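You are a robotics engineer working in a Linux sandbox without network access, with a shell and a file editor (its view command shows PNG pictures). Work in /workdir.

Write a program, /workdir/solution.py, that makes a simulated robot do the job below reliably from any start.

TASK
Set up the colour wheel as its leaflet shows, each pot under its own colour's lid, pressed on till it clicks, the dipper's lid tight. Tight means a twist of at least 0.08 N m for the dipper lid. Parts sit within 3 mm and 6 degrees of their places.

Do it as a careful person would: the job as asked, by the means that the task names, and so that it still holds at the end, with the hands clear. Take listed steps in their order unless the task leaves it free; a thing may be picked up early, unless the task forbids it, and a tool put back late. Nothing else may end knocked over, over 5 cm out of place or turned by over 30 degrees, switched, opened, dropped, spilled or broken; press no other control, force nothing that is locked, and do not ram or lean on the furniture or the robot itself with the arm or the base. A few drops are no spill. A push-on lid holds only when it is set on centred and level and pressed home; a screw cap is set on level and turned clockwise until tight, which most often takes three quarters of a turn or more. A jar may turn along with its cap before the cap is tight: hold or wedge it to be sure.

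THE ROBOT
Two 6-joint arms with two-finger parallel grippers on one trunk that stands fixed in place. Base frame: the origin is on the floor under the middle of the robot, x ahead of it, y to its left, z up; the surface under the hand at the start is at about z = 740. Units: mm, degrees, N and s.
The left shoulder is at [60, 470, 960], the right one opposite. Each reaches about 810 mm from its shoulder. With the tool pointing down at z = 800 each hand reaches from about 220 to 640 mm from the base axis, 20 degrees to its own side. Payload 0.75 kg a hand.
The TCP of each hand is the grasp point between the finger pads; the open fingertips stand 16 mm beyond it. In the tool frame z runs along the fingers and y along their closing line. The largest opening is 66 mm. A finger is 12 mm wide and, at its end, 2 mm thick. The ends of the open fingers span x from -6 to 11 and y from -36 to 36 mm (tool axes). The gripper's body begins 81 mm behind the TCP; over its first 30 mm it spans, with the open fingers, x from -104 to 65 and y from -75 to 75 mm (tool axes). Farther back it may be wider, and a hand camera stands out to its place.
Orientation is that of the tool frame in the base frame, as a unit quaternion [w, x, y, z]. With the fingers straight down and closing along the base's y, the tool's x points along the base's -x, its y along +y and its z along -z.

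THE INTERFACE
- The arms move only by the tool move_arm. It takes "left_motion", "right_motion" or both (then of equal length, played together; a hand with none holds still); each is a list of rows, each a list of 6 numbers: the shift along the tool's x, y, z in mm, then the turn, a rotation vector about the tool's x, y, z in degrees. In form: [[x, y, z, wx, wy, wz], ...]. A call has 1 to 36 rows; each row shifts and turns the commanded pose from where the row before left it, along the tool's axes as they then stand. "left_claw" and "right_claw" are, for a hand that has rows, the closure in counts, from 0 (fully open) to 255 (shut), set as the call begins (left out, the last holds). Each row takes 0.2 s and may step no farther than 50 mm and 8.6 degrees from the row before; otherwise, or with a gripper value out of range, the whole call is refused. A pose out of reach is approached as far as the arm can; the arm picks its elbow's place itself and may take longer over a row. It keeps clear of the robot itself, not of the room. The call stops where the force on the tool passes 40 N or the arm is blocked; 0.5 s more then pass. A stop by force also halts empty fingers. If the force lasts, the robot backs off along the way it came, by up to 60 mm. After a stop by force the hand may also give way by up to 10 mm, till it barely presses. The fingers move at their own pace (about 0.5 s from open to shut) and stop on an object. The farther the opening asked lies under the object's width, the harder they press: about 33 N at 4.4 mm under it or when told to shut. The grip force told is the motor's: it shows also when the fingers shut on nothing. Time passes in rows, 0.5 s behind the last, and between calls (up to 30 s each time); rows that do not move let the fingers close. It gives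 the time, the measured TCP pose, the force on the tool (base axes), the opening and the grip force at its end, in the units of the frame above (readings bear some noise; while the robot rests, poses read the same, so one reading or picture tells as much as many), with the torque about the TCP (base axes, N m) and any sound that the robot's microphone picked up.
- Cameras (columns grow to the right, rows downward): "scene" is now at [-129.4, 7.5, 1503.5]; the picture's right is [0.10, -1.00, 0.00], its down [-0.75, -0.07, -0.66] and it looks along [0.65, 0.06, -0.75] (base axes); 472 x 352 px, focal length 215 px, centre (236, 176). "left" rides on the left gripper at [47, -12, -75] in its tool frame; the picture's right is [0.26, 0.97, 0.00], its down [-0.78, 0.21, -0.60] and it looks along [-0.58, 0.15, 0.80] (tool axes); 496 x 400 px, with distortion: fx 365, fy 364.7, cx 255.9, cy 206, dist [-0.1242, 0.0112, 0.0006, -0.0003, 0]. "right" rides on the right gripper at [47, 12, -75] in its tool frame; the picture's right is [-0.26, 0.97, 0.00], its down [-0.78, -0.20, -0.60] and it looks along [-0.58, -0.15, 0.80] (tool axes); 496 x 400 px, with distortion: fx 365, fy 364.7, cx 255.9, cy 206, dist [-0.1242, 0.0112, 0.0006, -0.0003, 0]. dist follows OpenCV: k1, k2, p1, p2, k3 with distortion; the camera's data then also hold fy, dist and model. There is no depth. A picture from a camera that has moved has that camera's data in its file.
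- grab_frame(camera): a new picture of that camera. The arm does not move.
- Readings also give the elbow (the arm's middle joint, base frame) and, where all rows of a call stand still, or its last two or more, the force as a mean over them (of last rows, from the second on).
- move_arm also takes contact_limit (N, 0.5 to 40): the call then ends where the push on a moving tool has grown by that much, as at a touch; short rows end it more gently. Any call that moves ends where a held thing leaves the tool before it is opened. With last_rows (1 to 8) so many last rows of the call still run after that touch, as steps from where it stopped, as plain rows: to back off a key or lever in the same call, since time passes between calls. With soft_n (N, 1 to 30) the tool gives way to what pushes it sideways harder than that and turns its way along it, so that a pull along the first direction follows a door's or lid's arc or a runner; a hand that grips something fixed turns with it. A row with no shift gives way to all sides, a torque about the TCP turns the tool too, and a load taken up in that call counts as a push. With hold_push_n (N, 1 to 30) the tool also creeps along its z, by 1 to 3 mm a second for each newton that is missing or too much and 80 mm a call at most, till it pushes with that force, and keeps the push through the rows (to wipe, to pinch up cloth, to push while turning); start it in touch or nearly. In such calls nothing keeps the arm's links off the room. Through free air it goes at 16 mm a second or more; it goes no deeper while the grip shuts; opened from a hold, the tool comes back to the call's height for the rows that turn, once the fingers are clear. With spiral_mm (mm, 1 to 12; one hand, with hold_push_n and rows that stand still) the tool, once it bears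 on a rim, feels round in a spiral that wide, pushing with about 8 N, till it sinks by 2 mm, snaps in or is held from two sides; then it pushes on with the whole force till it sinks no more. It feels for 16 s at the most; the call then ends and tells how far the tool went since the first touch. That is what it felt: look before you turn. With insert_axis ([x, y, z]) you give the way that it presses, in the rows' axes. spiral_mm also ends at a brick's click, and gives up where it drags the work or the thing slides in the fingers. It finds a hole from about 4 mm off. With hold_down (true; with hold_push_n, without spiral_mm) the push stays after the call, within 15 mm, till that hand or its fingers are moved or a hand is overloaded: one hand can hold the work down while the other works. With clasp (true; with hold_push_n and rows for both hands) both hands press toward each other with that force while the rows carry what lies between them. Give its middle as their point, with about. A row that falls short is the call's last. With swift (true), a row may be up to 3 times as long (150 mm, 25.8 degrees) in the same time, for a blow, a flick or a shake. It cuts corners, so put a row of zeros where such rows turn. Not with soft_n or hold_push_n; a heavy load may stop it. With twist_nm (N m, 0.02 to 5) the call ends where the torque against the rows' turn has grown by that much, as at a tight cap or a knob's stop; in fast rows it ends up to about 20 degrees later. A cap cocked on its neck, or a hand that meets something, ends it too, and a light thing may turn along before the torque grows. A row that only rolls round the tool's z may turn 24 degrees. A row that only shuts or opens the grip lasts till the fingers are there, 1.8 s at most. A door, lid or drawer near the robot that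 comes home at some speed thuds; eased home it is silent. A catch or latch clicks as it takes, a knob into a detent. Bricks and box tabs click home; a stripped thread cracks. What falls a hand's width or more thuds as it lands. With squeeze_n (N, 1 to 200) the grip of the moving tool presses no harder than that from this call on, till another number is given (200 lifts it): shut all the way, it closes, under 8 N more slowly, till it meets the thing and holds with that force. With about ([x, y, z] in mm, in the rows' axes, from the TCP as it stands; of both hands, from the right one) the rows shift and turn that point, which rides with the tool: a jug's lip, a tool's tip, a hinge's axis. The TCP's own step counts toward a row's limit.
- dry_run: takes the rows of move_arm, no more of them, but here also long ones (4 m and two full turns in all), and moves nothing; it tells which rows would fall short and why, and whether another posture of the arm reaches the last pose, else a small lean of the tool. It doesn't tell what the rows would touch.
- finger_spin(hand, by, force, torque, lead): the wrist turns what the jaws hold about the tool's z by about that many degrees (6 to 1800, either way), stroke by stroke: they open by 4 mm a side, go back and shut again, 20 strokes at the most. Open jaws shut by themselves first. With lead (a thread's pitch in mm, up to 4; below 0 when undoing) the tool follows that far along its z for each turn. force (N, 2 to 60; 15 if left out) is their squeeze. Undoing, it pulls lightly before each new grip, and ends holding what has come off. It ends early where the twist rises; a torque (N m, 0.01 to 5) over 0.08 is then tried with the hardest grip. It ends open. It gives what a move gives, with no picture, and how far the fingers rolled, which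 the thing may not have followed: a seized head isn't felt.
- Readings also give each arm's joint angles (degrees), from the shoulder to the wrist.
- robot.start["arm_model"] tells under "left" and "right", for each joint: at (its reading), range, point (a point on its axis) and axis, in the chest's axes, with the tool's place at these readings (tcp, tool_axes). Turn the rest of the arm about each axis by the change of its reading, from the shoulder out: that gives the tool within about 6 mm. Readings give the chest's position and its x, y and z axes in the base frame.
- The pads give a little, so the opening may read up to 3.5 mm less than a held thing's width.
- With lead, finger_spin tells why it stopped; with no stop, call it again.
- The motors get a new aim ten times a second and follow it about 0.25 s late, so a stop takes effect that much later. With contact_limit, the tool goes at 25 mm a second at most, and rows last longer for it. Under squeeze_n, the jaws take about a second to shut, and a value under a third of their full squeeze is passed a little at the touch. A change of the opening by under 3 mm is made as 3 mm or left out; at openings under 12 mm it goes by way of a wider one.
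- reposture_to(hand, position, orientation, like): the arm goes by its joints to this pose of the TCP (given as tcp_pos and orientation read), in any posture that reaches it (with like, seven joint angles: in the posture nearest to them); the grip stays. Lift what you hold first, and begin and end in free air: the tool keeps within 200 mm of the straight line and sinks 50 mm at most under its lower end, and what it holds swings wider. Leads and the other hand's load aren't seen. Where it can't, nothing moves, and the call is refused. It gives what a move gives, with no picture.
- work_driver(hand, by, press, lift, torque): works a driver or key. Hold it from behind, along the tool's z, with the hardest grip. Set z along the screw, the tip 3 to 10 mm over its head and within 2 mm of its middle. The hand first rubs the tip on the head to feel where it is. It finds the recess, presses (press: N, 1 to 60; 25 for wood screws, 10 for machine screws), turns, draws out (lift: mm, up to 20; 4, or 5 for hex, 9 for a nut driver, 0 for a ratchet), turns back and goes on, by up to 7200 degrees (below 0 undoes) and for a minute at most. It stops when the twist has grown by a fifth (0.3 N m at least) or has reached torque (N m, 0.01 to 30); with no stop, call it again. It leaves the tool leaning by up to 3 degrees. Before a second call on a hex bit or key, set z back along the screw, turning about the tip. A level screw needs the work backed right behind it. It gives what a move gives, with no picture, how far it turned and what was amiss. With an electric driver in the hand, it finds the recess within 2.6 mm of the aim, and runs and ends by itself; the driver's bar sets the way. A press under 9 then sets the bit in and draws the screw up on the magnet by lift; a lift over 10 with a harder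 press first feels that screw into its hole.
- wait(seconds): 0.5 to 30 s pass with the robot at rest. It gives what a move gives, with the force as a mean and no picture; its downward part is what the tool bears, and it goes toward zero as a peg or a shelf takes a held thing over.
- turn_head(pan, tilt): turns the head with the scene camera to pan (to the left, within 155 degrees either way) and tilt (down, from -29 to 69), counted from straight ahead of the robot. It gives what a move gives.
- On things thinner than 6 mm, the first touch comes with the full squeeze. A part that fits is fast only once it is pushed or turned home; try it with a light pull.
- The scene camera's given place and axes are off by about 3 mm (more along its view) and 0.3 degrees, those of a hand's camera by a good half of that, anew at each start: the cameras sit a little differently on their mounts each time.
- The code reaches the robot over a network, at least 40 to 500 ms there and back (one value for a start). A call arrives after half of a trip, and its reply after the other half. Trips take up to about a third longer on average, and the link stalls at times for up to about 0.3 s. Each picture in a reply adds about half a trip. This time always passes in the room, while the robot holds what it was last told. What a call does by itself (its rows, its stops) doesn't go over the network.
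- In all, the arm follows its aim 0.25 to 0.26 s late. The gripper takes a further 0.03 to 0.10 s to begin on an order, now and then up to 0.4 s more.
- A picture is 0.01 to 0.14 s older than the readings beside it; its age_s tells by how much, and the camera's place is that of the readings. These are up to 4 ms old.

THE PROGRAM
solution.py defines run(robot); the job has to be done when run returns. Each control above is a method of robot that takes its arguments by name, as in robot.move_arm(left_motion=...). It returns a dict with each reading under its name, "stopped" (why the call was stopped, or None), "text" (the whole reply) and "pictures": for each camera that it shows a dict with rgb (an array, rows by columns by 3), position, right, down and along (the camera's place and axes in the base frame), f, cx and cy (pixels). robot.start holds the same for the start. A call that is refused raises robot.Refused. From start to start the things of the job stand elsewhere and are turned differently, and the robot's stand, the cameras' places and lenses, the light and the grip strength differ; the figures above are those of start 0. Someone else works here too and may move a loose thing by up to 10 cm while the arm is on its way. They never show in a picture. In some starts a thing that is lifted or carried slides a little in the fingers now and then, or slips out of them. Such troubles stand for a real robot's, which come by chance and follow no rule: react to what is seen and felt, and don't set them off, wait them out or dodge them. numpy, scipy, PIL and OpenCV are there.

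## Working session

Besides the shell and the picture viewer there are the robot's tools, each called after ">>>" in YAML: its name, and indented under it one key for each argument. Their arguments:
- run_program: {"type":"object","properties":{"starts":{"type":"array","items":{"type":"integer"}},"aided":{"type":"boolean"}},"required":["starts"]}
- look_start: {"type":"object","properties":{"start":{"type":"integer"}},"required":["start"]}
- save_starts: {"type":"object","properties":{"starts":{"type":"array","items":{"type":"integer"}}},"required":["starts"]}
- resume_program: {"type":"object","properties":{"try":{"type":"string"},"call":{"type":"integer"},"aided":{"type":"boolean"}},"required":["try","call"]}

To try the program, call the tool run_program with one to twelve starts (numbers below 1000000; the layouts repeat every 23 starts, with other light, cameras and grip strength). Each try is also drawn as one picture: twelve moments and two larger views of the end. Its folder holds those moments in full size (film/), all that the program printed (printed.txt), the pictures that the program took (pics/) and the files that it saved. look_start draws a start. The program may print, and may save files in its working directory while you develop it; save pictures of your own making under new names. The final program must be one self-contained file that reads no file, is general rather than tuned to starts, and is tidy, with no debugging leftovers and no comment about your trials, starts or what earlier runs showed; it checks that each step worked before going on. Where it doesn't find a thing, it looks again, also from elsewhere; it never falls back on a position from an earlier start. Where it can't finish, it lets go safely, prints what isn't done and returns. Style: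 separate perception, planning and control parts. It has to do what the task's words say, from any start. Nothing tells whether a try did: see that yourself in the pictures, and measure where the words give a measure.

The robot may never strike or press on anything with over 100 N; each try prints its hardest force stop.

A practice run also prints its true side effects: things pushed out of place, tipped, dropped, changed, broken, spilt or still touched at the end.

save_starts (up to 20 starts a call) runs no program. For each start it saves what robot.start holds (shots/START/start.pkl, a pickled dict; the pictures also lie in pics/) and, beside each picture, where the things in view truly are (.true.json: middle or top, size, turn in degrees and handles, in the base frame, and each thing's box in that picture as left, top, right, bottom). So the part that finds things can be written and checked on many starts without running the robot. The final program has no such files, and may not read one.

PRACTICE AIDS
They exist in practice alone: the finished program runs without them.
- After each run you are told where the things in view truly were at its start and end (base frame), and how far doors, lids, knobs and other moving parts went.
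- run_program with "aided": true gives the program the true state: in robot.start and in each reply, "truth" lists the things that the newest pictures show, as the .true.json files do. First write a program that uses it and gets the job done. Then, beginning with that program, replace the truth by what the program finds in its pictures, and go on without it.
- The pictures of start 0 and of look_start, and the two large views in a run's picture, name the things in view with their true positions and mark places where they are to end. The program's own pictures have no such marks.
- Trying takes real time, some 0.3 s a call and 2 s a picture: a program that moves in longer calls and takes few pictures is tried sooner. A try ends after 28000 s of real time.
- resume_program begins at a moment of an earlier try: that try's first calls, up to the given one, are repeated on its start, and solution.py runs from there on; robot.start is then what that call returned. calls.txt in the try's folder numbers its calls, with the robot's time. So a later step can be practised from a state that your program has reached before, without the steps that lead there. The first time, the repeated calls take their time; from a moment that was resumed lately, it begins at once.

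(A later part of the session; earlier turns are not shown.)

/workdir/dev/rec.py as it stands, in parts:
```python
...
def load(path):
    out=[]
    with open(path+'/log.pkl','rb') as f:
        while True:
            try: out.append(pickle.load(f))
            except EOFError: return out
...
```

```bash
cd /workdir && ls -la . src dev tmp runs && cat dev/build.sh && cat src/a_head.py
```

```text
.:
total 72
drwxr-xr-x 10 agent agent  4096 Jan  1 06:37 .
drwxr-xr-x 22 root  root   4096 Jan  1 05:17 ..
drwxr-xr-x  2 agent agent  4096 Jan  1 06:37 __pycache__
drwxr-xr-x  3 agent agent  4096 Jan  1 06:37 dev
drwxr-xr-x  2 agent agent  4096 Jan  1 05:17 pics
drwxr-xr-x  7 agent agent  4096 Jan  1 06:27 runs
drwxr-xr-x 25 agent agent  4096 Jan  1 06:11 shots
-rw-r--r--  1 agent agent 28683 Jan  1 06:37 solution.py
drwxr-xr-x  2 agent agent  4096 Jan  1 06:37 src
drwxr-xr-x  3 agent agent  4096 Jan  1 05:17 start0
drwxr-xr-x  2 agent agent  4096 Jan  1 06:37 tmp

dev:
total 64
drwxr-xr-x  3 agent agent  4096 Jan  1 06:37 .
drwxr-xr-x 10 agent agent  4096 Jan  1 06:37 ..
drwxr-xr-x  2 agent agent  4096 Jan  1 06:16 __pycache__
-rwxr-xr-x  1 agent agent   269 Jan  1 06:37 build.sh
-rw-r--r--  1 agent agent  1427 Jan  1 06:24 cam.py
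-rw-r--r--  1 agent agent  3558 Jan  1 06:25 fit0.py
-rw-r--r--  1 agent agent  2359 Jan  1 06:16 kin.py
-rw-r--r--  1 agent agent 28683 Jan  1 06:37 lib.py
-rw-r--r--  1 agent agent  1148 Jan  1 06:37 rec.py

runs:
total 28
drwxr-xr-x  7 agent agent 4096 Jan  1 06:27 .
drwxr-xr-x 10 agent agent 4096 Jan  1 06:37 ..
drwxr-xr-x  3 agent agent 4096 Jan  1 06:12 003_start1
drwxr-xr-x  4 agent agent 4096 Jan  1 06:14 004_start0
drwxr-xr-x  4 agent agent 4096 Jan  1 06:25 005_start1
drwxr-xr-x  4 agent agent 4096 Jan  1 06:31 006_start10
drwxr-xr-x  4 agent agent 4096 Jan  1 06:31 006_start3

src:
total 40
drwxr-xr-x  2 agent agent  4096 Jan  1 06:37 .
drwxr-xr-x 10 agent agent  4096 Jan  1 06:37 ..
-rw-r--r--  1 agent agent  6652 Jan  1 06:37 a_head.py
-rw-r--r--  1 agent agent 14861 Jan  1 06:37 b_view.py
-rw-r--r--  1 agent agent  7170 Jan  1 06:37 e_arm.py

tmp:
total 4392
drwxr-xr-x  2 agent agent    4096 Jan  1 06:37 .
drwxr-xr-x 10 agent agent    4096 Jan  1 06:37 ..
-rw-r--r--  1 agent agent 1028442 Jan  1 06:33 a.png
-rw-r--r--  1 agent agent     618 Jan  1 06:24 an1.py
-rw-r--r--  1 agent agent     548 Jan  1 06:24 an2.py
-rw-r--r--  1 agent agent    2236 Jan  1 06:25 an3.py
-rw-r--r--  1 agent agent    2222 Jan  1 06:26 an4.py
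-rw-r--r--  1 agent agent    1040 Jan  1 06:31 an5.py
-rw-r--r--  1 agent agent    1777 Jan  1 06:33 an6.py
-rw-r--r--  1 agent agent    3382 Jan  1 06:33 an7.py
-rw-r--r--  1 agent agent    2840 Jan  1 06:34 an8.py
-rw-r--r--  1 agent agent 2094579 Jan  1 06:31 b.png
-rw-r--r--  1 agent agent  647945 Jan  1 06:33 med_left.png
-rw-r--r--  1 agent agent  664201 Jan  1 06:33 med_right.png
-rw-r--r--  1 agent agent     822 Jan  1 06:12 mont.py
-rw-r--r--  1 agent agent    1062 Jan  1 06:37 t1.py
#!/bin/bash
# build.sh [experiment.py]: joins the parts into dev/lib.py, and makes solution.py from it
cd /workdir; cat src/*.py > dev/lib.py
if [ -n "$1" ]; then cat dev/lib.py dev/$1 > solution.py; else cp dev/lib.py solution.py; fi
python3 -m py_compile solution.py
"""Sets up the colour wheel: dipper, dipper lid, eight paint pots and their lids.

Perception finds the wheel and the parts with the cameras and calibrates both arms on the
wheel.  Planning chooses arms, grasps and resting places.  Control moves the soft arms by
their joints.  The job at the end strings these together and checks every step.

Lengths are in mm and angles in radians, unless a name or a comment says degrees.
Poses are 4x4 matrices in the base frame.
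"""
import numpy as np
import cv2
from scipy.ndimage import gaussian_filter1d
from scipy.optimize import least_squares, linear_sum_assignment
from scipy.spatial.transform import Rotation

# ======================================================================================
# The set, its leaflet and the robot's hand
# ======================================================================================

# The leaflet's view from above: colours clockwise from the well with the yellow dot.
COLOURS = ("yellow", "orange", "red", "pink", "purple", "blue", "teal", "green")
DOTTED = ("yellow", "red", "blue")
POT_ORDER = ("pink", "red", "orange", "yellow", "green", "teal", "blue", "purple")
LID_ORDER = ("green", "teal", "blue", "purple", "pink", "red", "orange", "yellow")

TABLE_Z = 740.0
MAT_Z = 752.0
WHEEL_Z = 769.0
WHEEL_RADIUS = 102.2
WELL_RING = 68.0
WELL_RADIUS = 16.5
SOCKET_APOTHEM = 24.7
DOT_RING = 93.5
DOT_RADIUS = 6.0

HANDS = ("left", "right")
FULL_OPENING = 66.0
# Outline of a finger as (x, distance out from its pad, z) in the tool frame.
FINGER_TIP = np.array([[-1.7, 0.07, 16.55], [8.2, 0.07, 16.55]])
FINGER_BACK = np.array([[-2.22, 0.07, 15.0], [-20.23, 5.1, -35.0]])
FINGER_FRONT = np.array([[8.22, 3.03, 15.0], [13.3, 13.72, -10.0]])


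# ======================================================================================
# Geometry
# ======================================================================================

UP = np.array([0.0, 0.0, 1.0])
rad = np.radians


def unit(v):
    return v / (np.linalg.norm(v, axis=-1, keepdims=True) + 1e-12)


def wrap(angle, period=2 * np.pi):
    return (angle + period / 2) % period - period / 2


def turn(vector):
    """Rotation matrix of a rotation vector."""
    return cv2.Rodrigues(np.asarray(vector, float).reshape(3))[0]


def turn_of(matrix):
    """Rotation vector of a rotation matrix."""
    return Rotation.from_matrix(matrix).as_rotvec()


def turn_y(angle):
    c, s = np.cos(angle), np.sin(angle)
    return np.array([[c, 0.0, s], [0.0, 1.0, 0.0], [-s, 0.0, c]])


def turn_z(angle):
    c, s = np.cos(angle), np.sin(angle)
    return np.array([[c, -s, 0.0], [s, c, 0.0], [0.0, 0.0, 1.0]])


def turn_onto(a, b):
    """The least rotation that takes direction a to direction b."""
    return turn(unit(np.cross(a, b)) * angle_between(a, b))


def angle_between(a, b):
    return np.arctan2(np.linalg.norm(np.cross(a, b)), np.dot(a, b))


def nearest_rotation(matrix):
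    u, _, vt = np.linalg.svd(matrix)
    return u @ vt


def heading(v):
    return np.arctan2(v[1], v[0])


def direction(angle):
    """Level unit vector(s) with that heading."""
    return np.stack([np.cos(angle), np.sin(angle), np.zeros_like(angle, float)], -1)


def frame(rotation, position):
    pose = np.eye(4)
    pose[:3, :3] = rotation
    pose[:3, 3] = position
    return pose


def inverse(pose):
    return frame(pose[:3, :3].T, -pose[:3, :3].T @ pose[:3, 3])


def apply(pose, points):
    return np.asarray(points, float) @ pose[:3, :3].T + pose[:3, 3]


def shifted(pose, shift):
    return frame(pose[:3, :3], pose[:3, 3] + shift)


def nudged(pose, step):
    """The pose shifted by step[:3] and turned about its origin by step[3:] (base axes)."""
    return frame(turn(step[3:]) @ pose[:3, :3], pose[:3, 3] + step[:3])


def step_between(a, b):
    """The step that nudges pose a to pose b."""
    return np.r_[b[:3, 3] - a[:3, 3], turn_of(b[:3, :3] @ a[:3, :3].T)]


def attitude(yaw, pitch):
    """Tool rotation with the fingers leaning from straight down towards the heading yaw."""
    return turn_z(yaw) @ turn_y(np.pi - pitch)


def ring(radius, count, z=0.0):
    """Points on a circle round the z axis, and their outward directions."""
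    outward = direction((np.arange(count) + 0.5) * 2 * np.pi / count)
    return radius * outward + z * UP, outward


class Chain:
    """Kinematics of an arm.  Its angles are: heading, lean of the upper arm, bend of the
    elbow, roll of the forearm, bend of the wrist and roll of the tool."""

    def __init__(self, shoulder, lengths, zeros=np.zeros(6)):
        self.shoulder = np.asarray(shoulder, float)
        self.lengths = np.asarray(lengths, float)
        self.zeros = zeros

    def links(self, angles):
        """The joints' axes, a point on each of them, and the tool's pose."""
        q = angles + self.zeros
        base = turn_z(q[0])
        forearm = base @ turn_y(q[1] + q[2])
        rolled = forearm @ turn_z(q[3])
        tool = rolled @ turn_y(q[4]) @ turn_z(q[5])
        elbow = self.shoulder + self.lengths[0] * (base @ turn_y(q[1]))[:, 2]
        wrist = elbow + self.lengths[1] * forearm[:, 2]
        axes = np.array([UP, base[:, 1], base[:, 1], forearm[:, 2], rolled[:, 1], tool[:, 2]])
        points = np.array([self.shoulder, self.shoulder, elbow, wrist, wrist, wrist])
        return axes, points, frame(tool, wrist + self.lengths[2] * tool[:, 2])

    def pose(self, angles):
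        return self.links(angles)[2]

    def jacobian(self, angles):
        axes, points, tool = self.links(angles)
        return np.vstack([np.cross(axes, tool[:3, 3] - points).T, axes.T])

    def solve(self, pose):
        """Angles for a pose, elbow up; the elbow comes out straight where it is too far."""
        upper, fore, hand = self.lengths
        reach = pose[:3, 3] - hand * pose[:3, 2] - self.shoulder
        azimuth = heading(reach)
        cosine = (reach @ reach - upper ** 2 - fore ** 2) / (2 * upper * fore)
        bend = np.arccos(min(1.0, max(-1.0, cosine)))
        lean = (np.arctan2(np.hypot(reach[0], reach[1]), reach[2])
                - np.arctan2(fore * np.sin(bend), upper + fore * np.cos(bend)))
        rest = (turn_z(azimuth) @ turn_y(lean + bend)).T @ pose[:3, :3]
        wrist = (np.arctan2(rest[1, 2], rest[0, 2]), np.arccos(min(1.0, rest[2, 2])),
                 np.arctan2(rest[2, 1], -rest[2, 0]))
        return np.array([azimuth, lean, bend, *wrist]) - self.zeros

    def corrected(self, errors):
        """This chain with errors in its zeros (6), its shoulder's place (3) and lengths (3)."""
        return Chain(self.shoulder + errors[6:9], self.lengths + errors[9:12], errors[:6])
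```

```bash
cd /workdir && cat src/b_view.py
```

```text
# ======================================================================================
# Perception: pictures and edges
# ======================================================================================

def finger_line(line, side, opening, along):
    """Tool-frame points at the fractions `along` of a line on one finger."""
    points = line[0] + np.asarray(along)[:, None] * (line[1] - line[0])
    return (points + [0.0, opening / 2, 0.0]) * [1.0, side, 1.0]


def camera_pose(picture):
    axes = np.array([picture["right"], picture["down"], picture["along"]], float).T
    return frame(nearest_rotation(axes), picture["position"])


class View:
    """A picture together with the pose of its camera."""

    def __init__(self, picture, pose):
        self.image = np.asarray(picture["rgb"], np.float32)
        self.focal = np.array([picture["f"], picture.get("fy", picture["f"])], float)
        self.centre = np.array([picture["cx"], picture["cy"]], float) - 0.5
        self.distortion = np.array(picture.get("dist", np.zeros(5)), float)
        self.pose = pose
        self.open = np.ones(self.image.shape[:2], np.float32)

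    @property
    def eye(self):
        return self.pose[:3, 3]

    def project(self, points):
        local = (points - self.eye) @ self.pose[:3, :3]
        depth = np.maximum(local[..., 2], 1e-3)
        x, y = local[..., 0] / depth, local[..., 1] / depth
        k1, k2, p1, p2, k3 = self.distortion
        r2 = np.minimum(x * x + y * y, 2.5)
        gain = 1 + r2 * (k1 + r2 * (k2 + r2 * k3))
        bent = np.stack([x * gain + 2 * p1 * x * y + p2 * (r2 + 2 * x * x),
                         y * gain + 2 * p2 * x * y + p1 * (r2 + 2 * y * y)], -1)
        return np.clip(bent * self.focal + self.centre, -1e4, 1e4)

    def rays(self, pixels):
        """Unit directions, in base axes, of the lines of sight through the pixels."""
        pixels = np.asarray(pixels, float)
        matrix = np.diag([*self.focal, 1.0])
        matrix[:2, 2] = self.centre
        flat = cv2.undistortPointsIter(pixels.reshape(-1, 1, 2), matrix, self.distortion,
                                       None, None, (3, 30, 1e-9)).reshape(pixels.shape)
        return unit(np.concatenate([flat, np.ones_like(flat[..., :1])], -1)) @ self.pose[:3, :3].T

    def on_level(self, pixels, z):
        rays = self.rays(pixels)
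        return self.eye + rays * (z - self.eye[2]) / np.minimum(rays[..., 2:], -1e-3)

    def sample(self, pixels, layer=None):
        """Values of the picture, or of a layer of its size, at a list or grid of pixels."""
        grid = np.asarray(pixels, np.float32)
        if grid.ndim == 2:
            return self.sample(grid[None], layer)[0]
        return cv2.remap(self.image if layer is None else layer, grid[..., 0], grid[..., 1],
                         cv2.INTER_LINEAR, borderMode=cv2.BORDER_CONSTANT)

    def shows(self, points):
        return self.sample(self.project(points), self.open) > 0.99

    def hide(self, points, margin=2):
        """Marks the convex outline of the points as covered."""
        hull = cv2.convexHull(np.round(self.project(points)).astype(np.int32))
        cv2.fillConvexPoly(self.open, hull, 0.0)
        cv2.polylines(self.open, [hull], True, 0.0, 2 * margin + 1)

    def hide_fingers(self, tool, opening):
        for side in (-1, 1):
            outline = np.vstack([finger_line(FINGER_FRONT, side, opening, np.linspace(2.8, 0, 12)),
                                 finger_line(FINGER_TIP, side, opening, [1.0, 0.0]),
                                 finger_line(FINGER_BACK, side, opening, np.linspace(0, 1.6, 12))])
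            pixels = self.project(apply(tool, outline))
            corner = [pixels[0, 0] + side * 500, pixels[-1, 1] + 500]
            polygon = np.round(np.vstack([pixels, corner])).astype(np.int32)
            cv2.fillPoly(self.open, [polygon], 0.0)
            cv2.polylines(self.open, [polygon], True, 0.0, 5)


DARKER, BRIGHTER, WHITER, ANY = range(4)


class Outline:
    """Edges expected on a body, in its own frame: points, the edges' directions there, the
    way across them, and how the picture changes when going that way."""

    def __init__(self):
        self.points, self.along, self.across = np.zeros((3, 0, 3))
        self.change = np.zeros(0, int)

    def add(self, points, along, across, change):
        self.points = np.vstack([self.points, points])
        self.along = np.vstack([self.along, np.broadcast_to(along, points.shape)])
        self.across = np.vstack([self.across, np.broadcast_to(across, points.shape)])
        self.change = np.r_[self.change, np.full(len(points), change)]
        return self

    def add_circle(self, centre, radius, count, change, keep=None):
        points, outward = ring(radius, count)
        if keep is not None:
            points, outward = points[keep(outward)], outward[keep(outward)]
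        return self.add(points + centre, np.cross(UP, outward), outward, change)


def find_edges(view, pose, outline, span):
    """Looks up to `span` pixels across each point of a posed outline for its edge.
    Gives the edges' pixels, their normals, which were in view and which were found."""
    points = apply(pose, outline.points)
    pixels = view.project(points)
    along = view.project(points + 0.05 * unit(outline.along) @ pose[:3, :3].T) - pixels
    across = view.project(points + 0.05 * outline.across @ pose[:3, :3].T) - pixels
    normals = unit(along[:, ::-1] * [1, -1])
    normals *= np.where((normals * across).sum(1) < 0, -1, 1)[:, None]
    offsets = np.arange(-span - 3, span + 3.1, 0.5)
    probes = pixels[:, None] + offsets[None, :, None] * normals[:, None]
    clear = view.sample(probes, view.open) > 0.99
    slope = 2 * gaussian_filter1d(view.sample(probes), 2, axis=1, order=1)
    inside = view.sample(pixels - 3 * normals)
    lacking = inside.max(1, keepdims=True) - inside + 1.0
    whitening = (slope * (lacking / lacking.sum(1, keepdims=True))[:, None]).sum(2)
    choices = [-slope.mean(2), slope.mean(2), whitening, np.sqrt((slope ** 2).mean(2))]
    strength = np.choose(outline.change[:, None], choices)
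    before, middle, after = strength[:, 5:-7], strength[:, 6:-6], strength[:, 7:-5]
    peak = (middle >= before) & (middle > after) & (middle > 2.0) & clear[:, 3:-9] & clear[:, 9:-3]
    enough = np.maximum(8.0, 0.5 * np.where(peak, middle, 0).max(1, keepdims=True))
    score = np.where(peak, np.minimum(middle, enough) * np.exp(-(offsets[6:-6] / span) ** 2), 0)
    best = score.argmax(1)
    a, b, c = (s[np.arange(len(best)), best] for s in (before, middle, after))
    distance = offsets[best + 6] + 0.25 * np.clip((a - c) / np.minimum(a - 2 * b + c, -1e-6), -2, 2)
    in_view = clear[:, len(offsets) // 2]
    return pixels + distance[:, None] * normals, normals, in_view, in_view & (score.max(1) > 0)


class Fit:
    """A fitted pose, with how many outline points were in view and how many lay on edges."""

    def __init__(self, pose, in_view, matched):
        self.pose, self.in_view, self.matched = pose, in_view, matched

    @property
    def share(self):
        return self.matched / max(self.in_view, 1)


def fit_outline(views, pose, outline, spans, doubt, prior=None):
    """Fits a body's pose to the edges in one or more views, searching ever closer.
    `doubt` is the spread of the prior pose: shifts and turns along the base axes.
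    `outline` may be a function of the view and the pose, for edges that depend on them."""
    prior = pose if prior is None else prior
    stiffness = np.diag(1 / np.square(doubt))
    in_view, errors = 0, np.zeros(0)
    for span in spans:
        sightings, in_view = [], 0
        for view in views:
            shape = outline(view, pose) if callable(outline) else outline
            pixels, normals, visible, found = find_edges(view, pose, shape, span)
            sightings.append((view, shape.points[found], pixels[found], normals[found]))
            in_view += visible.sum()

        def misfit(trial):
            return np.concatenate([((view.project(apply(trial, points)) - pixels) * normals).sum(1)
                                   for view, points, pixels, normals in sightings])

        scale = max(0.6, span / 3)
        for _ in range(3):
            errors = misfit(pose)
            slopes = np.stack([(misfit(nudged(pose, step)) - errors) / step.sum()
                               for step in np.diag([0.01] * 3 + [1e-4] * 3)], 1)
            weights = 1 / (1 + (errors / scale) ** 2) ** 2 / (2 * scale) ** 2
            pull = slopes.T @ (weights * errors) + stiffness @ step_between(prior, pose)
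            pose = nudged(pose, -np.linalg.solve(slopes.T @ (slopes * weights[:, None]) + stiffness, pull))
        errors = misfit(pose)
    return Fit(pose, in_view, int((np.abs(errors) < 0.8).sum()))


def doubt_of(level, height, tilt, spin):
    """Spread of a pose: mm sideways and in height, degrees of tilt and of spin."""
    return np.array([level, level, height, rad(tilt), rad(tilt), rad(spin)])


def locate_camera(pictures, mount):
    """The camera's pose on the hand, from the fingers' outline in its (picture, opening)s."""
    views = {View(picture, mount): opening for picture, opening in pictures}

    def fingers(view, _):
        outline = Outline()
        for side in (-1, 1):
            for line, ends, across in ((FINGER_TIP, (0.2, 0.8), (0, -side, 1)),
                                       (FINGER_BACK, (0, 1), (-1, -side, 0)),
                                       (FINGER_FRONT, (0, 1), (1, 0, 1))):
                points = finger_line(line, side, views[view], np.linspace(*ends, 8))
                outline.add(points, points[1] - points[0], across, BRIGHTER)
        return outline

    fit = fit_outline(list(views), np.eye(4), fingers, (16, 10, 6, 3, 2), doubt_of(3, 3, 0.01, 0.01))
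    return inverse(fit.pose) @ mount


# ======================================================================================
# Perception: the wheel
# ======================================================================================

def well_direction(colour):
    """Direction of a colour's well in the wheel's frame, whose x points at the yellow dot."""
    return direction(-COLOURS.index(colour) * np.pi / 4)


def wheel_outline(empty_wells=COLOURS, empty_socket=True, dots=True):
    outline = Outline().add_circle(0.0, WHEEL_RADIUS, 160, DARKER)
    for colour in empty_wells:
        outline.add_circle(WELL_RING * well_direction(colour), WELL_RADIUS, 36, BRIGHTER)
    for colour in DOTTED if dots else ():
        outline.add_circle(DOT_RING * well_direction(colour), DOT_RADIUS, 20, ANY)
    for normal in direction(np.pi / 6 + np.arange(6 if empty_socket else 0) * np.pi / 3):
        along = np.cross(UP, normal)
        outline.add(SOCKET_APOTHEM * normal + np.linspace(-11, 11, 10)[:, None] * along,
                    along, normal, BRIGHTER)
    return outline


def level_grid(centre, half, pitch):
    """A square grid of points on the level of the centre, rows along x and columns along y."""
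    steps = np.arange(-half, half + pitch / 2, pitch)
    x, y = np.meshgrid(steps, steps, indexing="ij")
    return np.stack([x, y, np.zeros_like(x)], -1) + centre


def search_wheel(view, centre, reach):
    """Finds the ring of dark wells within `reach` of a place.  Gives the wheel's pose, its
    turn known to an eighth, and the wells' contrast."""
    pitch = 1.5
    border = int(WHEEL_RADIUS / pitch)
    grid = level_grid(np.r_[centre[:2], WHEEL_Z], (int(reach / pitch) + border) * pitch, pitch)
    pixels = view.project(grid)
    colours = view.sample(pixels)
    seen = (view.sample(pixels, view.open) > 0.99).astype(np.float32)
    wooden = colours[..., 0] > 1.2 * colours[..., 2]
    light = np.log(colours.mean(2) + 10)
    radius = np.linalg.norm(level_grid(np.zeros(3), 15 * pitch, pitch), axis=2)

    def mean_over(zone):
        kernel = (zone / zone.sum()).astype(np.float32)
        cover = cv2.filter2D(seen, -1, kernel)
        return cv2.filter2D(light * seen, -1, kernel) / (cover + 1e-3), cv2.filter2D(seen * wooden, -1, kernel)

    (inner, inner_cover), (outer, outer_cover) = mean_over(radius < 14), mean_over(abs(radius - 20) < 2.5)
    well = np.clip(outer - inner, -0.1, 0.25) * (inner_cover * outer_cover) ** 2
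    size = len(well) - 2 * border
    best = (-np.inf, None)
    for spin in rad(np.arange(-21, 24, 3)):
        corners = border + np.round(WELL_RING / pitch * direction(spin + np.arange(8) * np.pi / 4)).astype(int)
        total = sum(well[i:i + size, j:j + size] for i, j, _ in corners) / 8
        i, j = np.unravel_index(total.argmax(), total.shape)
        if total[i, j] > best[0]:
            best = (total[i, j], frame(turn_z(spin), grid[i + border, j + border]))
    return best[1], best[0]


def orient_wheel(views, pose):
    """Turns a wheel pose by eighths so that its x points at the yellow dot."""
    spots = np.vstack([np.zeros((1, 3)), ring(2.5, 6)[0]])
    tints = np.zeros((8, 3))
    for view in views:
        for index, colour in enumerate(COLOURS):
            dot = apply(pose, DOT_RING * well_direction(colour) + spots)
            wood = apply(pose, DOT_RING * turn_z(0.2) @ well_direction(colour) + spots)
            if view.shows(np.vstack([dot, wood])).all():
                dot, wood = (np.log(view.sample(view.project(p)).mean(0) + 10) for p in (dot, wood))
                tints[index] += dot - wood
    tints -= tints.mean(1, keepdims=True)
    expected = {"yellow": (0.3, 0.5, -0.8), "red": (0.8, -0.6, -0.2), "blue": (-0.6, -0.2, 0.8)}
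    scores = [sum(tints[(COLOURS.index(colour) + k) % 8] @ expected[colour] for colour in DOTTED)
              for k in range(8)]
    return pose @ frame(turn_z(-np.argmax(scores) * np.pi / 4), 0.0)


def fit_arm(chain, mount, sightings, wheel, wheel_doubt):
    """Fits an arm's errors to sightings of the wheel: (joint angles, wheel pose as seen from
    the camera).  Gives the true chain, the true camera mount and the wheel's pose."""
    spread = np.r_[rad([1.0, 0.6, 0.6, 2.0, 2.0, 4.0]), [2.5] * 3, 1.2, 1.2, 0.4,
                   [0.3] * 3, rad([0.2] * 3), wheel_doubt]

    def unpack(scaled):
        errors = scaled * spread
        return chain.corrected(errors[:12]), nudged(mount, errors[12:18]), nudged(wheel, errors[18:])

    def misfit(scaled):
        true_chain, true_mount, true_wheel = unpack(scaled)
        parts = [scaled]
        for angles, seen in sightings:
            spread_mm = 0.4 * max(1.0, np.linalg.norm(seen[:3, 3]) / 200)
            step = step_between(true_wheel, true_chain.pose(angles) @ true_mount @ seen)
            parts.append(step / spread_mm * np.r_[1, 1, 1, 150, 150, 150])
        return np.concatenate(parts)

    return unpack(least_squares(misfit, np.zeros(len(spread)), loss="soft_l1", f_scale=2.5, diff_step=None).x)
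```

```bash
cd /workdir && cat src/e_arm.py && cat dev/rec.py && cat tmp/mont.py
```

```text
# ======================================================================================
# Control: one arm
# ======================================================================================

def read_pose(reply, hand):
    w, x, y, z = reply[hand + "_orientation"]
    return frame(Rotation.from_quat([x, y, z, w]).as_matrix(), reply[hand + "_tcp_pos"])


def claw_for(opening):
    return int(np.clip(round(np.interp(opening, (0, 14, 56.2, FULL_OPENING), (255, 200, 40, 0))), 0, 255))


class Arm:
    """Moves an arm to true poses.  Its joints stick and lag, so the aim of each is led past
    its goal by an amount that is learnt on the way."""

    def __init__(self, robot, hand):
        self.robot, self.hand = robot, hand
        self.side = 1 if hand == "left" else -1
        self._read_model(robot.start)
        self.chain = self.read_chain
        picture = robot.start["pictures"][hand]
        self.mount = inverse(read_pose(robot.start, hand)) @ camera_pose(picture)
        self._take(robot.start)
        self.aim = self.angles.copy()
        self.lead_middle = rad([0.0, -0.5, 0.2, 0.0, -0.1, 0.0])
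        self.lead_half = rad([0.3, 0.7, 0.45, 0.15, 0.25, 0.3])
        self.sounds = []

    def _read_model(self, start):
        model = start["arm_model"][self.hand]
        chest = frame(np.array(start.get("chest axes", np.eye(3)), float).T, start.get("chest position", (0, 0, 960)))
        self.joints = [j for j, (low, high) in enumerate(model["range"]) if high > low]
        points = apply(chest, model["point"])[self.joints]
        tool = chest @ frame(nearest_rotation(np.array(model["tool_axes"]).T), model["tcp"])
        corners = np.array([points[1], points[2], points[4], tool[:3, 3]])
        self.read_chain = Chain(points[1], np.linalg.norm(np.diff(corners, axis=0), axis=1))
        angles = self.read_chain.solve(tool)
        axes = np.array(model["axis"])[self.joints] @ chest[:3, :3].T
        self.senses = np.sign((self.read_chain.links(angles)[0] * axes).sum(1))
        self.origins = angles - self.senses * rad(model["at"])[self.joints]
        self.limits = np.sort(self.origins[:, None] + self.senses[:, None] * rad(model["range"])[self.joints], 1)

    def _take(self, reply):
        """Takes over a reply's readings; the tool's pose refines the coarse joint angles."""
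        self.reply = reply
        self.opening = reply[self.hand + "_gripper_width"]
        angles = self.origins + self.senses * rad(reply[self.hand + "_joint angles"])[self.joints]
        weights = np.r_[[1 / 0.12] * 3, [1 / rad(0.05)] * 3]
        slopes = self.read_chain.jacobian(angles) * weights[:, None]
        error = step_between(self.read_chain.pose(angles), read_pose(reply, self.hand)) * weights
        self.angles = angles + np.linalg.solve(slopes.T @ slopes + np.eye(6) / rad(0.04) ** 2, slopes.T @ error)

    @property
    def pose(self):
        return self.chain.pose(self.angles)

    def reaches(self, pose, bend=rad(16)):
        """Whether the arm reaches a pose with room to spare in all its joints."""
        angles = self.chain.solve(pose)
        return bool(angles[2] > bend and angles[4] > rad(15) and abs(angles[3]) < rad(130)
                    and (angles > self.limits[:, 0] + rad(5)).all() and (angles < self.limits[:, 1] - rad(5)).all())

    def picture(self):
        return self.robot.grab_frame(camera=self.hand)["pictures"][self.hand]

    def view(self):
        """A new view from the hand's camera, with the fingers marked as covering it."""
        view = View(self.picture(), self.pose @ self.mount)
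        view.hide_fingers(self.pose, self.opening)
        return view

    def send(self, aims, rest=0, opening=None, **options):
        """Plays a list of joint aims, one row each, then rests for some rows."""
        poses = [self.read_chain.pose(self.aim)]
        for aim in aims:
            goal = self.read_chain.pose(aim)
            start, step = poses[-1], step_between(poses[-1], goal)
            count = int(max(np.linalg.norm(step[:3]) / 48, np.linalg.norm(step[3:]) / rad(8.3))) + 1
            poses += [nudged(start, step * (k + 1) / count) for k in range(count)]
        poses += [poses[-1]] * rest
        if opening is not None:
            options[self.hand + "_claw"] = claw_for(opening)
        for first in range(0, len(poses) - 1, 36):
            part = poses[first:first + 37]
            steps = [inverse(a) @ b for a, b in zip(part, part[1:])]
            rows = [np.r_[s[:3, 3], np.degrees(turn_of(s[:3, :3]))].round(4).tolist() for s in steps]
            self._take(self.robot.move_arm(**{self.hand + "_motion": rows}, **options))
            if self.reply["stopped"]:
                self.aim = self.angles + self.lead_middle
                return False
            self.aim = self.read_chain.solve(part[-1])
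        return True

    def lead(self, path):
        """Joint aims that draw the sticking joints along a list of joint angles, and the way
        in which each joint goes last."""
        aims, aim, at, way = [], self.aim, self.angles, np.zeros(6)
        for angles in path:
            moves = np.abs(angles - at) > rad(0.03)
            way = np.where(moves, np.sign(angles - at), way)
            at = np.where(moves, angles, at)
            aim = np.where(moves, angles + self.lead_middle + way * self.lead_half, aim)
            aims.append(aim)
        return aims, way

    def trace(self, goals, speed, ease):
        """Joint angles, a row apart, along straight lines through the goals at `speed` mm/s."""
        path, start = [], self.pose
        for goal in goals:
            step = step_between(start, goal)
            length = max(np.linalg.norm(step[:3]), 250 * np.linalg.norm(step[3:]))
            count = int(length / (0.2 * speed)) + 1
            shares = np.arange(1, count + 1) / count
            if ease and goal is goals[-1] and length / count > 5:
                shares = np.r_[shares[:-1], 1 - np.array([0.45, 0.15, 0.0]) / count]
            path += [self.chain.solve(nudged(start, step * share)) for share in shares]
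            start = goal
        return path

    def move(self, *goals, speed=150.0, learn=True, rest=0, **options):
        """Moves through the goals in free air."""
        before = self.angles
        aims, way = self.lead(self.trace(goals, speed, ease=True))
        done = self.send(aims, rest=rest, **options)
        if done and learn:
            surplus = (self.aim - self.angles - self.lead_middle - way * self.lead_half) * np.abs(way)
            self.lead_middle = self.lead_middle + 0.45 * surplus
            self.lead_half = np.clip(self.lead_half + 0.2 * way * surplus, rad(0.05), rad(1.5))
        return done

    def settle(self, goal, point=np.zeros(3), level=0.6, height=1.5, tries=5):
        """Homes in on a goal till a point of the tool is within the bounds.  Gives what is left."""
        for attempt in range(tries + 1):
            error = apply(self.pose, point) - apply(goal, point)
            if attempt == tries or (np.hypot(*error[:2]) < level and abs(error[2]) < height):
                return error
            self.move(goal, speed=40.0, rest=1)
import pickle, cv2, numpy as np, sys, time
class Rec:
    """Records every call and reply to log.pkl (stream of pickles)."""
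    def __init__(s,robot):
        s._r=robot; s.start=robot.start; s.Refused=robot.Refused; s.f=open('log.pkl','wb'); s.n=0; s.truth=robot.start.get('truth')
        s.dump(dict(call='start',reply=s.pack(robot.start)))
    def pack(s,r):
        r=dict(r); r['pictures']={k:{**p,'rgb':cv2.imencode('.png',np.asarray(p['rgb']))[1]} for k,p in (r.get('pictures') or {}).items()}; return r
    def dump(s,e): pickle.dump(e,s.f); s.f.flush()
    def note(s,tag,**k): s.dump(dict(call='note',tag=tag,n=s.n,**k))
    def __getattr__(s,name):
        def f(**k):
            r=getattr(s._r,name)(**k); s.n+=1; s.truth=r.get('truth',s.truth); s.dump(dict(call=name,args=k,reply=s.pack(r),n=s.n)); return r
        return f
def load(path):
    out=[]
    with open(path+'/log.pkl','rb') as f:
        while True:
            try: out.append(pickle.load(f))
            except EOFError: return out
def pic(e,h=None):
    P=e['reply']['pictures']; p=P[h] if h else next(iter(P.values())); return {**p,'rgb':cv2.imdecode(p['rgb'],1)}
import sys, cv2, numpy as np
def mont(files, out, cols=3, scale=1.0, crop=None, label=True):
    ims=[]
    for f in files:
        im=cv2.imread(f) if isinstance(f,str) else f
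        if crop: im=im[crop[1]:crop[3],crop[0]:crop[2]]
        im=cv2.resize(im,None,fx=scale,fy=scale,interpolation=cv2.INTER_CUBIC)
        if label and isinstance(f,str):
            cv2.putText(im,'/'.join(f.split('/')[-3::2]),(3,12),0,0.4,(0,0,255),1)
        ims.append(im)
    h=max(i.shape[0] for i in ims); w=max(i.shape[1] for i in ims)
    rows=(len(ims)+cols-1)//cols
    M=np.zeros((rows*h,cols*w,3),np.uint8)
    for k,i in enumerate(ims):
        r,c=divmod(k,cols); M[r*h:r*h+i.shape[0],c*w:c*w+i.shape[1]]=i
    cv2.imwrite(out,M)
if __name__=='__main__':
    mont(sys.argv[4:],sys.argv[1],int(sys.argv[2]),float(sys.argv[3]))
```

View /workdir/start0/pics/000_scene.png

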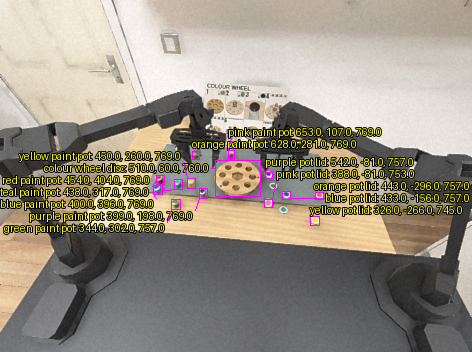

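```bash
cd /workdir && ls runs/004_start0/pics | head -50 && cat shots/0/pics/*scene*.true.json | head -c 3000; ls shots/0/pics; python3 -c "
import pickle
s=pickle.load(open('shots/0/start.pkl','rb'))
print(s.keys())
print(s['text'])
print(s['arm_model'])
"
```

```text
000_left.json
000_left.png
000_right.json
000_right.png
000_scene.json
000_scene.png
004_left.json
004_left.png
006_left.json
006_left.png
008_left.json
008_left.png
011_left.json
011_left.png
014_left.json
014_left.png
016_left.json
016_left.png
019_left.json
019_left.png
021_left.json
021_left.png
023_left.json
023_left.png
025_left.json
025_left.png
028_right.json
028_right.png
030_right.json
030_right.png
{"time_s": 0.0, "things": [{"name": "colour wheel disc", "centre": [510.0, 60.0, 760.0], "size": [202.0, 202.0, 17.0], "yaw": -90.0, "tilt": 0, "foot_top_z": [752.0, 769.0], "box": [215, 160, 260, 196]}, {"name": "yellow paint pot", "centre": [450.0, 260.0, 769.0], "size": [30.0, 30.0, 34.0], "yaw": -123.0, "tilt": 0, "foot_top_z": [752.0, 786.0], "box": [187, 178, 195, 188]}, {"name": "orange paint pot", "centre": [628.0, 281.0, 769.0], "size": [30.0, 30.0, 34.0], "yaw": -147.0, "tilt": 0, "foot_top_z": [752.0, 786.0], "box": [192, 151, 199, 159]}, {"name": "red paint pot", "centre": [454.0, 404.0, 769.0], "size": [30.0, 30.0, 34.0], "yaw": -104.0, "tilt": 0, "foot_top_z": [752.0, 786.0], "box": [156, 175, 164, 184]}, {"name": "pink paint pot", "centre": [653.0, 107.0, 769.0], "size": [30.0, 30.0, 34.0], "yaw": -71.0, "tilt": 0, "foot_top_z": [752.0, 786.0], "box": [228, 150, 234, 158]}, {"name": "purple paint pot", "centre": [399.0, 198.0, 769.0], "size": [30.0, 30.0, 34.0], "yaw": -167.0, "tilt": 0, "foot_top_z": [752.0, 786.0], "box": [199, 188, 207, 198]}, {"name": "blue paint pot", "centre": [400.0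, 396.0, 769.0], "size": [30.0, 30.0, 34.0], "yaw": 170.0, "tilt": 0, "foot_top_z": [752.0, 786.0], "box": [153, 185, 162, 194]}, {"name": "teal paint pot", "centre": [438.0, 317.0, 769.0], "size": [30.0, 30.0, 34.0], "yaw": 11.0, "tilt": 0, "foot_top_z": [752.0, 786.0], "box": [174, 179, 182, 189]}, {"name": "green paint pot", "centre": [344.0, 302.0, 757.0], "size": [30.0, 30.0, 34.0], "yaw": 43.0, "tilt": 0, "foot_top_z": [740.0, 774.0], "box": [171, 199, 180, 209]}, {"name": "water dipper", "centre": [639.0, 360.0, 777.0], "size": [46.0, 53.0, 49.0], "yaw": 64.0, "tilt": 0, "foot_top_z": [752.0, 801.0]}, {"name": "yellow pot lid", "centre": [326.0, -266.0, 745.0], "size": [33.0, 33.0, 10.0], "yaw": -18.0, "tilt": 0, "foot_top_z": [740.0, 750.0], "box": [310, 216, 319, 225]}, {"name": "orange pot lid", "centre": [443.0, -296.0, 757.0], "size": [33.0, 33.0, 10.0], "yaw": 68.0, "tilt": 0, "foot_top_z": [752.0, 762.0], "box": [315, 192, 323, 199]}, {"name": "red pot lid", "centre": [645.0, -132.0, 757.0], "size": [33.0, 33.0, 10.0], "yaw": -36.0, "tilt": 0, "foot_top_z": [752.0, 762.0]}, {"name": "pink pot lid", "centre": [388.0, -81.0, 753.0], "size": [33.0, 33.0, 10.0], "yaw": 71.0, "tilt": 35, "foot_top_z": [737.0, 770.0], "box": [264, 199, 272, 207]}, {"name": "purple pot lid", "centre": [542.0, -81.0, 757.0], "size": [33.0, 33.0, 10.0], "yaw": 103.0, "tilt": 0, "foot_top_z": [752.0, 762.0], "box": [265, 172, 272, 178]}, {"name": "blue pot lid", "centre": [433.0, -156.0, 757.0], "size": [33.0, 33.0, 10.0], "yaw": -90.0, "tilt": 0, "foot_top_z": [752.0, 762.0], "box": [282, 191, 290, 199]}]}000_left.json
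000_left.png
000_left.true.json
000_right.json
000_right.png
000_right.true.json
000_scene.json
000_scene.png
000_scene.true.json
dict_keys(['stopped', 'text', 't', 'left_tcp_pos', 'left_orientation', 'left_force', 'left_moment', 'left_gripper_width', 'left_gripper_force', 'left_joint angles', 'left_elbow', 'right_tcp_pos', 'right_orientation', 'right_force', 'right_moment', 'right_gripper_width', 'right_gripper_force', 'right_joint angles', 'right_elbow', 'chest position', 'chest axes', 'head pan, tilt', 'pictures', 'arm_model'])
t: 0.0
left_tcp_pos: [319.6, 152.2, 1038.7]
left_orientation: [-0.006, 0.002, 1.0, 0.009]
left_force: [0.4, -0.4, 0.0]
left_moment: [-0.03, 0.0, -0.02]
left_gripper_width: 66.1
left_gripper_force: 0.0
left_joint angles: [50.8, 10.7, 0.0, 80.3, 0.0, 90.2, 50.6]
left_elbow: [131.9, 381.2, 1243.9]
right_tcp_pos: [342.5, -81.2, 1008.4]
right_orientation: [-0.006, -0.003, 1.0, -0.01]
right_force: [0.4, 0.0, 0.4]
right_moment: [-0.02, 0.03, 0.0]
right_gripper_width: 66.1
right_gripper_force: 0.2
right_joint angles: [54.0, 26.0, 0.0, 63.1, -0.1, 92.2, 53.6]
right_elbow: [169.0, -320.0, 1203.0]
chest position: [0.1, -0.0, 960.0]
chest axes: [[1.0, 0.0, 0.0], [0.0, 1.0, 0.0], [0.0, 0.0, 1.0]]
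head pan, tilt: [5.5, 49.0]
{'left': {'at': [50.75, 10.74, 0.0, 80.26, -0.02, 90.21, 50.55], 'range': [[-175.0, 175.0], [-104.0, 70.0], [0.0, 0.0], [2.0, 178.0], [-175.0, 175.0], [-105.0, 126.0], [-175.0, 175.0]], 'point': [[60.0, 470.0, -48.0], [60.0, 470.0, 0.0], [60.0, 470.0, 0.0], [132.4, 381.4, 283.7], [258.9, 226.5, 280.2], [322.1, 149.1, 278.4], [320.8, 150.9, 173.7]], 'axis': [[0.0, 0.0, -1.0], [0.7744, 0.6326, 0.0], [0.0, 0.0, 0.0], [0.7744, 0.6326, 0.0], [-0.6325, 0.7743, 0.0175], [0.7744, 0.6326, 0.0004], [0.0131, -0.0167, 0.9998]], 'slides': [False, False, False, False, False, False, False], 'tcp': [319.6, 152.4, 78.7], 'tool_axes': [[-0.9999, 0.0026, 0.0124], [0.0029, 0.9999, 0.0166], [-0.0123, 0.0167, -0.9998]]}, 'right': {'at': [54.03, 26.03, 0.0, 63.1, -0.05, 92.24, 53.64], 'range': [[-175.0, 175.0], [-104.0, 70.0], [0.0, 0.0], [2.0, 178.0], [-175.0, 175.0], [-105.0, 126.0], [-175.0, 175.0]], 'point': [[60.0, -470.0, -48.1], [60.0, -470.0, 0.0], [60.0, -470.0, 0.0], [168.8, -320.2, 243.4], [286.2, -158.3, 246.5], [345.0, -77.4, 248.0], [343.6, -79.5, 143.3]], 'axis': [[0.0, 0.0, 1.0], [-0.8093, 0.5874, 0.0], [0.0, 0.0, 0.0], [-0.8093, 0.5874, 0.0], [0.5873, 0.8092, 0.0152], [-0.8093, 0.5874, -0.0009], [-0.0133, -0.0198, -0.9997]], 'slides': [False, False, False, False, False, False, False], 'tcp': [342.4, -81.4, 48.3], 'tool_axes': [[-0.9999, -0.0059, 0.0126], [-0.0061, 0.9998, -0.0197], [-0.0125, -0.0198, -0.9997]]}}
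```

```bash
cd /workdir && python3 tmp/mont.py tmp/a.png 3 1.0 runs/004_start0/pics/0{04,06,08,11,14,16,19,21,23,25}_left.png runs/004_start0/pics/0{28,30}_right.png; cat tmp/t1.py; ls runs/006_start3/pics | head -40
```

```text
import sys,pickle,time; sys.path.insert(0,'dev')
from lib import *
import json
np.set_printoptions(precision=2,suppress=True,linewidth=200)
class R: pass
for s in range(23):
    r=R(); r.start=pickle.load(open(f'shots/{s}/start.pkl','rb'))
    disc=[e for e in json.load(open(f'shots/{s}/pics/000_scene.true.json'))['things'] if 'disc' in e['name']][0]['centre'] if 0 else None
    T=json.load(open(f'shots/{s}/pics/000_scene.true.json')); disc=np.array([e for v in T.values() if isinstance(v,list) for e in v if 'disc' in e['name']][0]['centre'])
    p=r.start['pictures']['scene']; t=time.time(); W,c=search_wheel(View(p,camera_pose(p)),np.array([500,0,0.]),320)
    o=f'{s} scene {W[:2,3]-disc[:2]} {np.degrees(heading(W[:3,0])):.0f} c{c:.3f} t{time.time()-t:.2f}'
    for h in HANDS:
        a=Arm(r,h); m=locate_camera([(r.start['pictures'][h],a.opening)],a.mount)
        o+=f' {h} {m[:3,3]} {np.linalg.norm(step_between(a.pose,read_pose(r.start,h))[:3]):.2f}'
    print(o)
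print(np.degrees(a.origins),a.senses,np.degrees(a.limits).T,a.read_chain.lengths)
000_left.json
000_left.png
000_right.json
000_right.png
000_scene.json
000_scene.png
003_left.json
003_left.png
006_left.json
006_left.png
008_left.json
008_left.png
010_left.json
010_left.png
013_left.json
013_left.png
015_left.json
015_left.png
017_left.json
017_left.png
020_left.json
020_left.png
022_left.json
022_left.png
024_left.json
024_left.png
027_left.json
027_left.png
029_left.json
029_left.png
031_left.json
031_left.png
034_left.json
034_left.png
080_left.json
080_left.png
082_left.json
082_left.png
084_left.json
084_left.png
```

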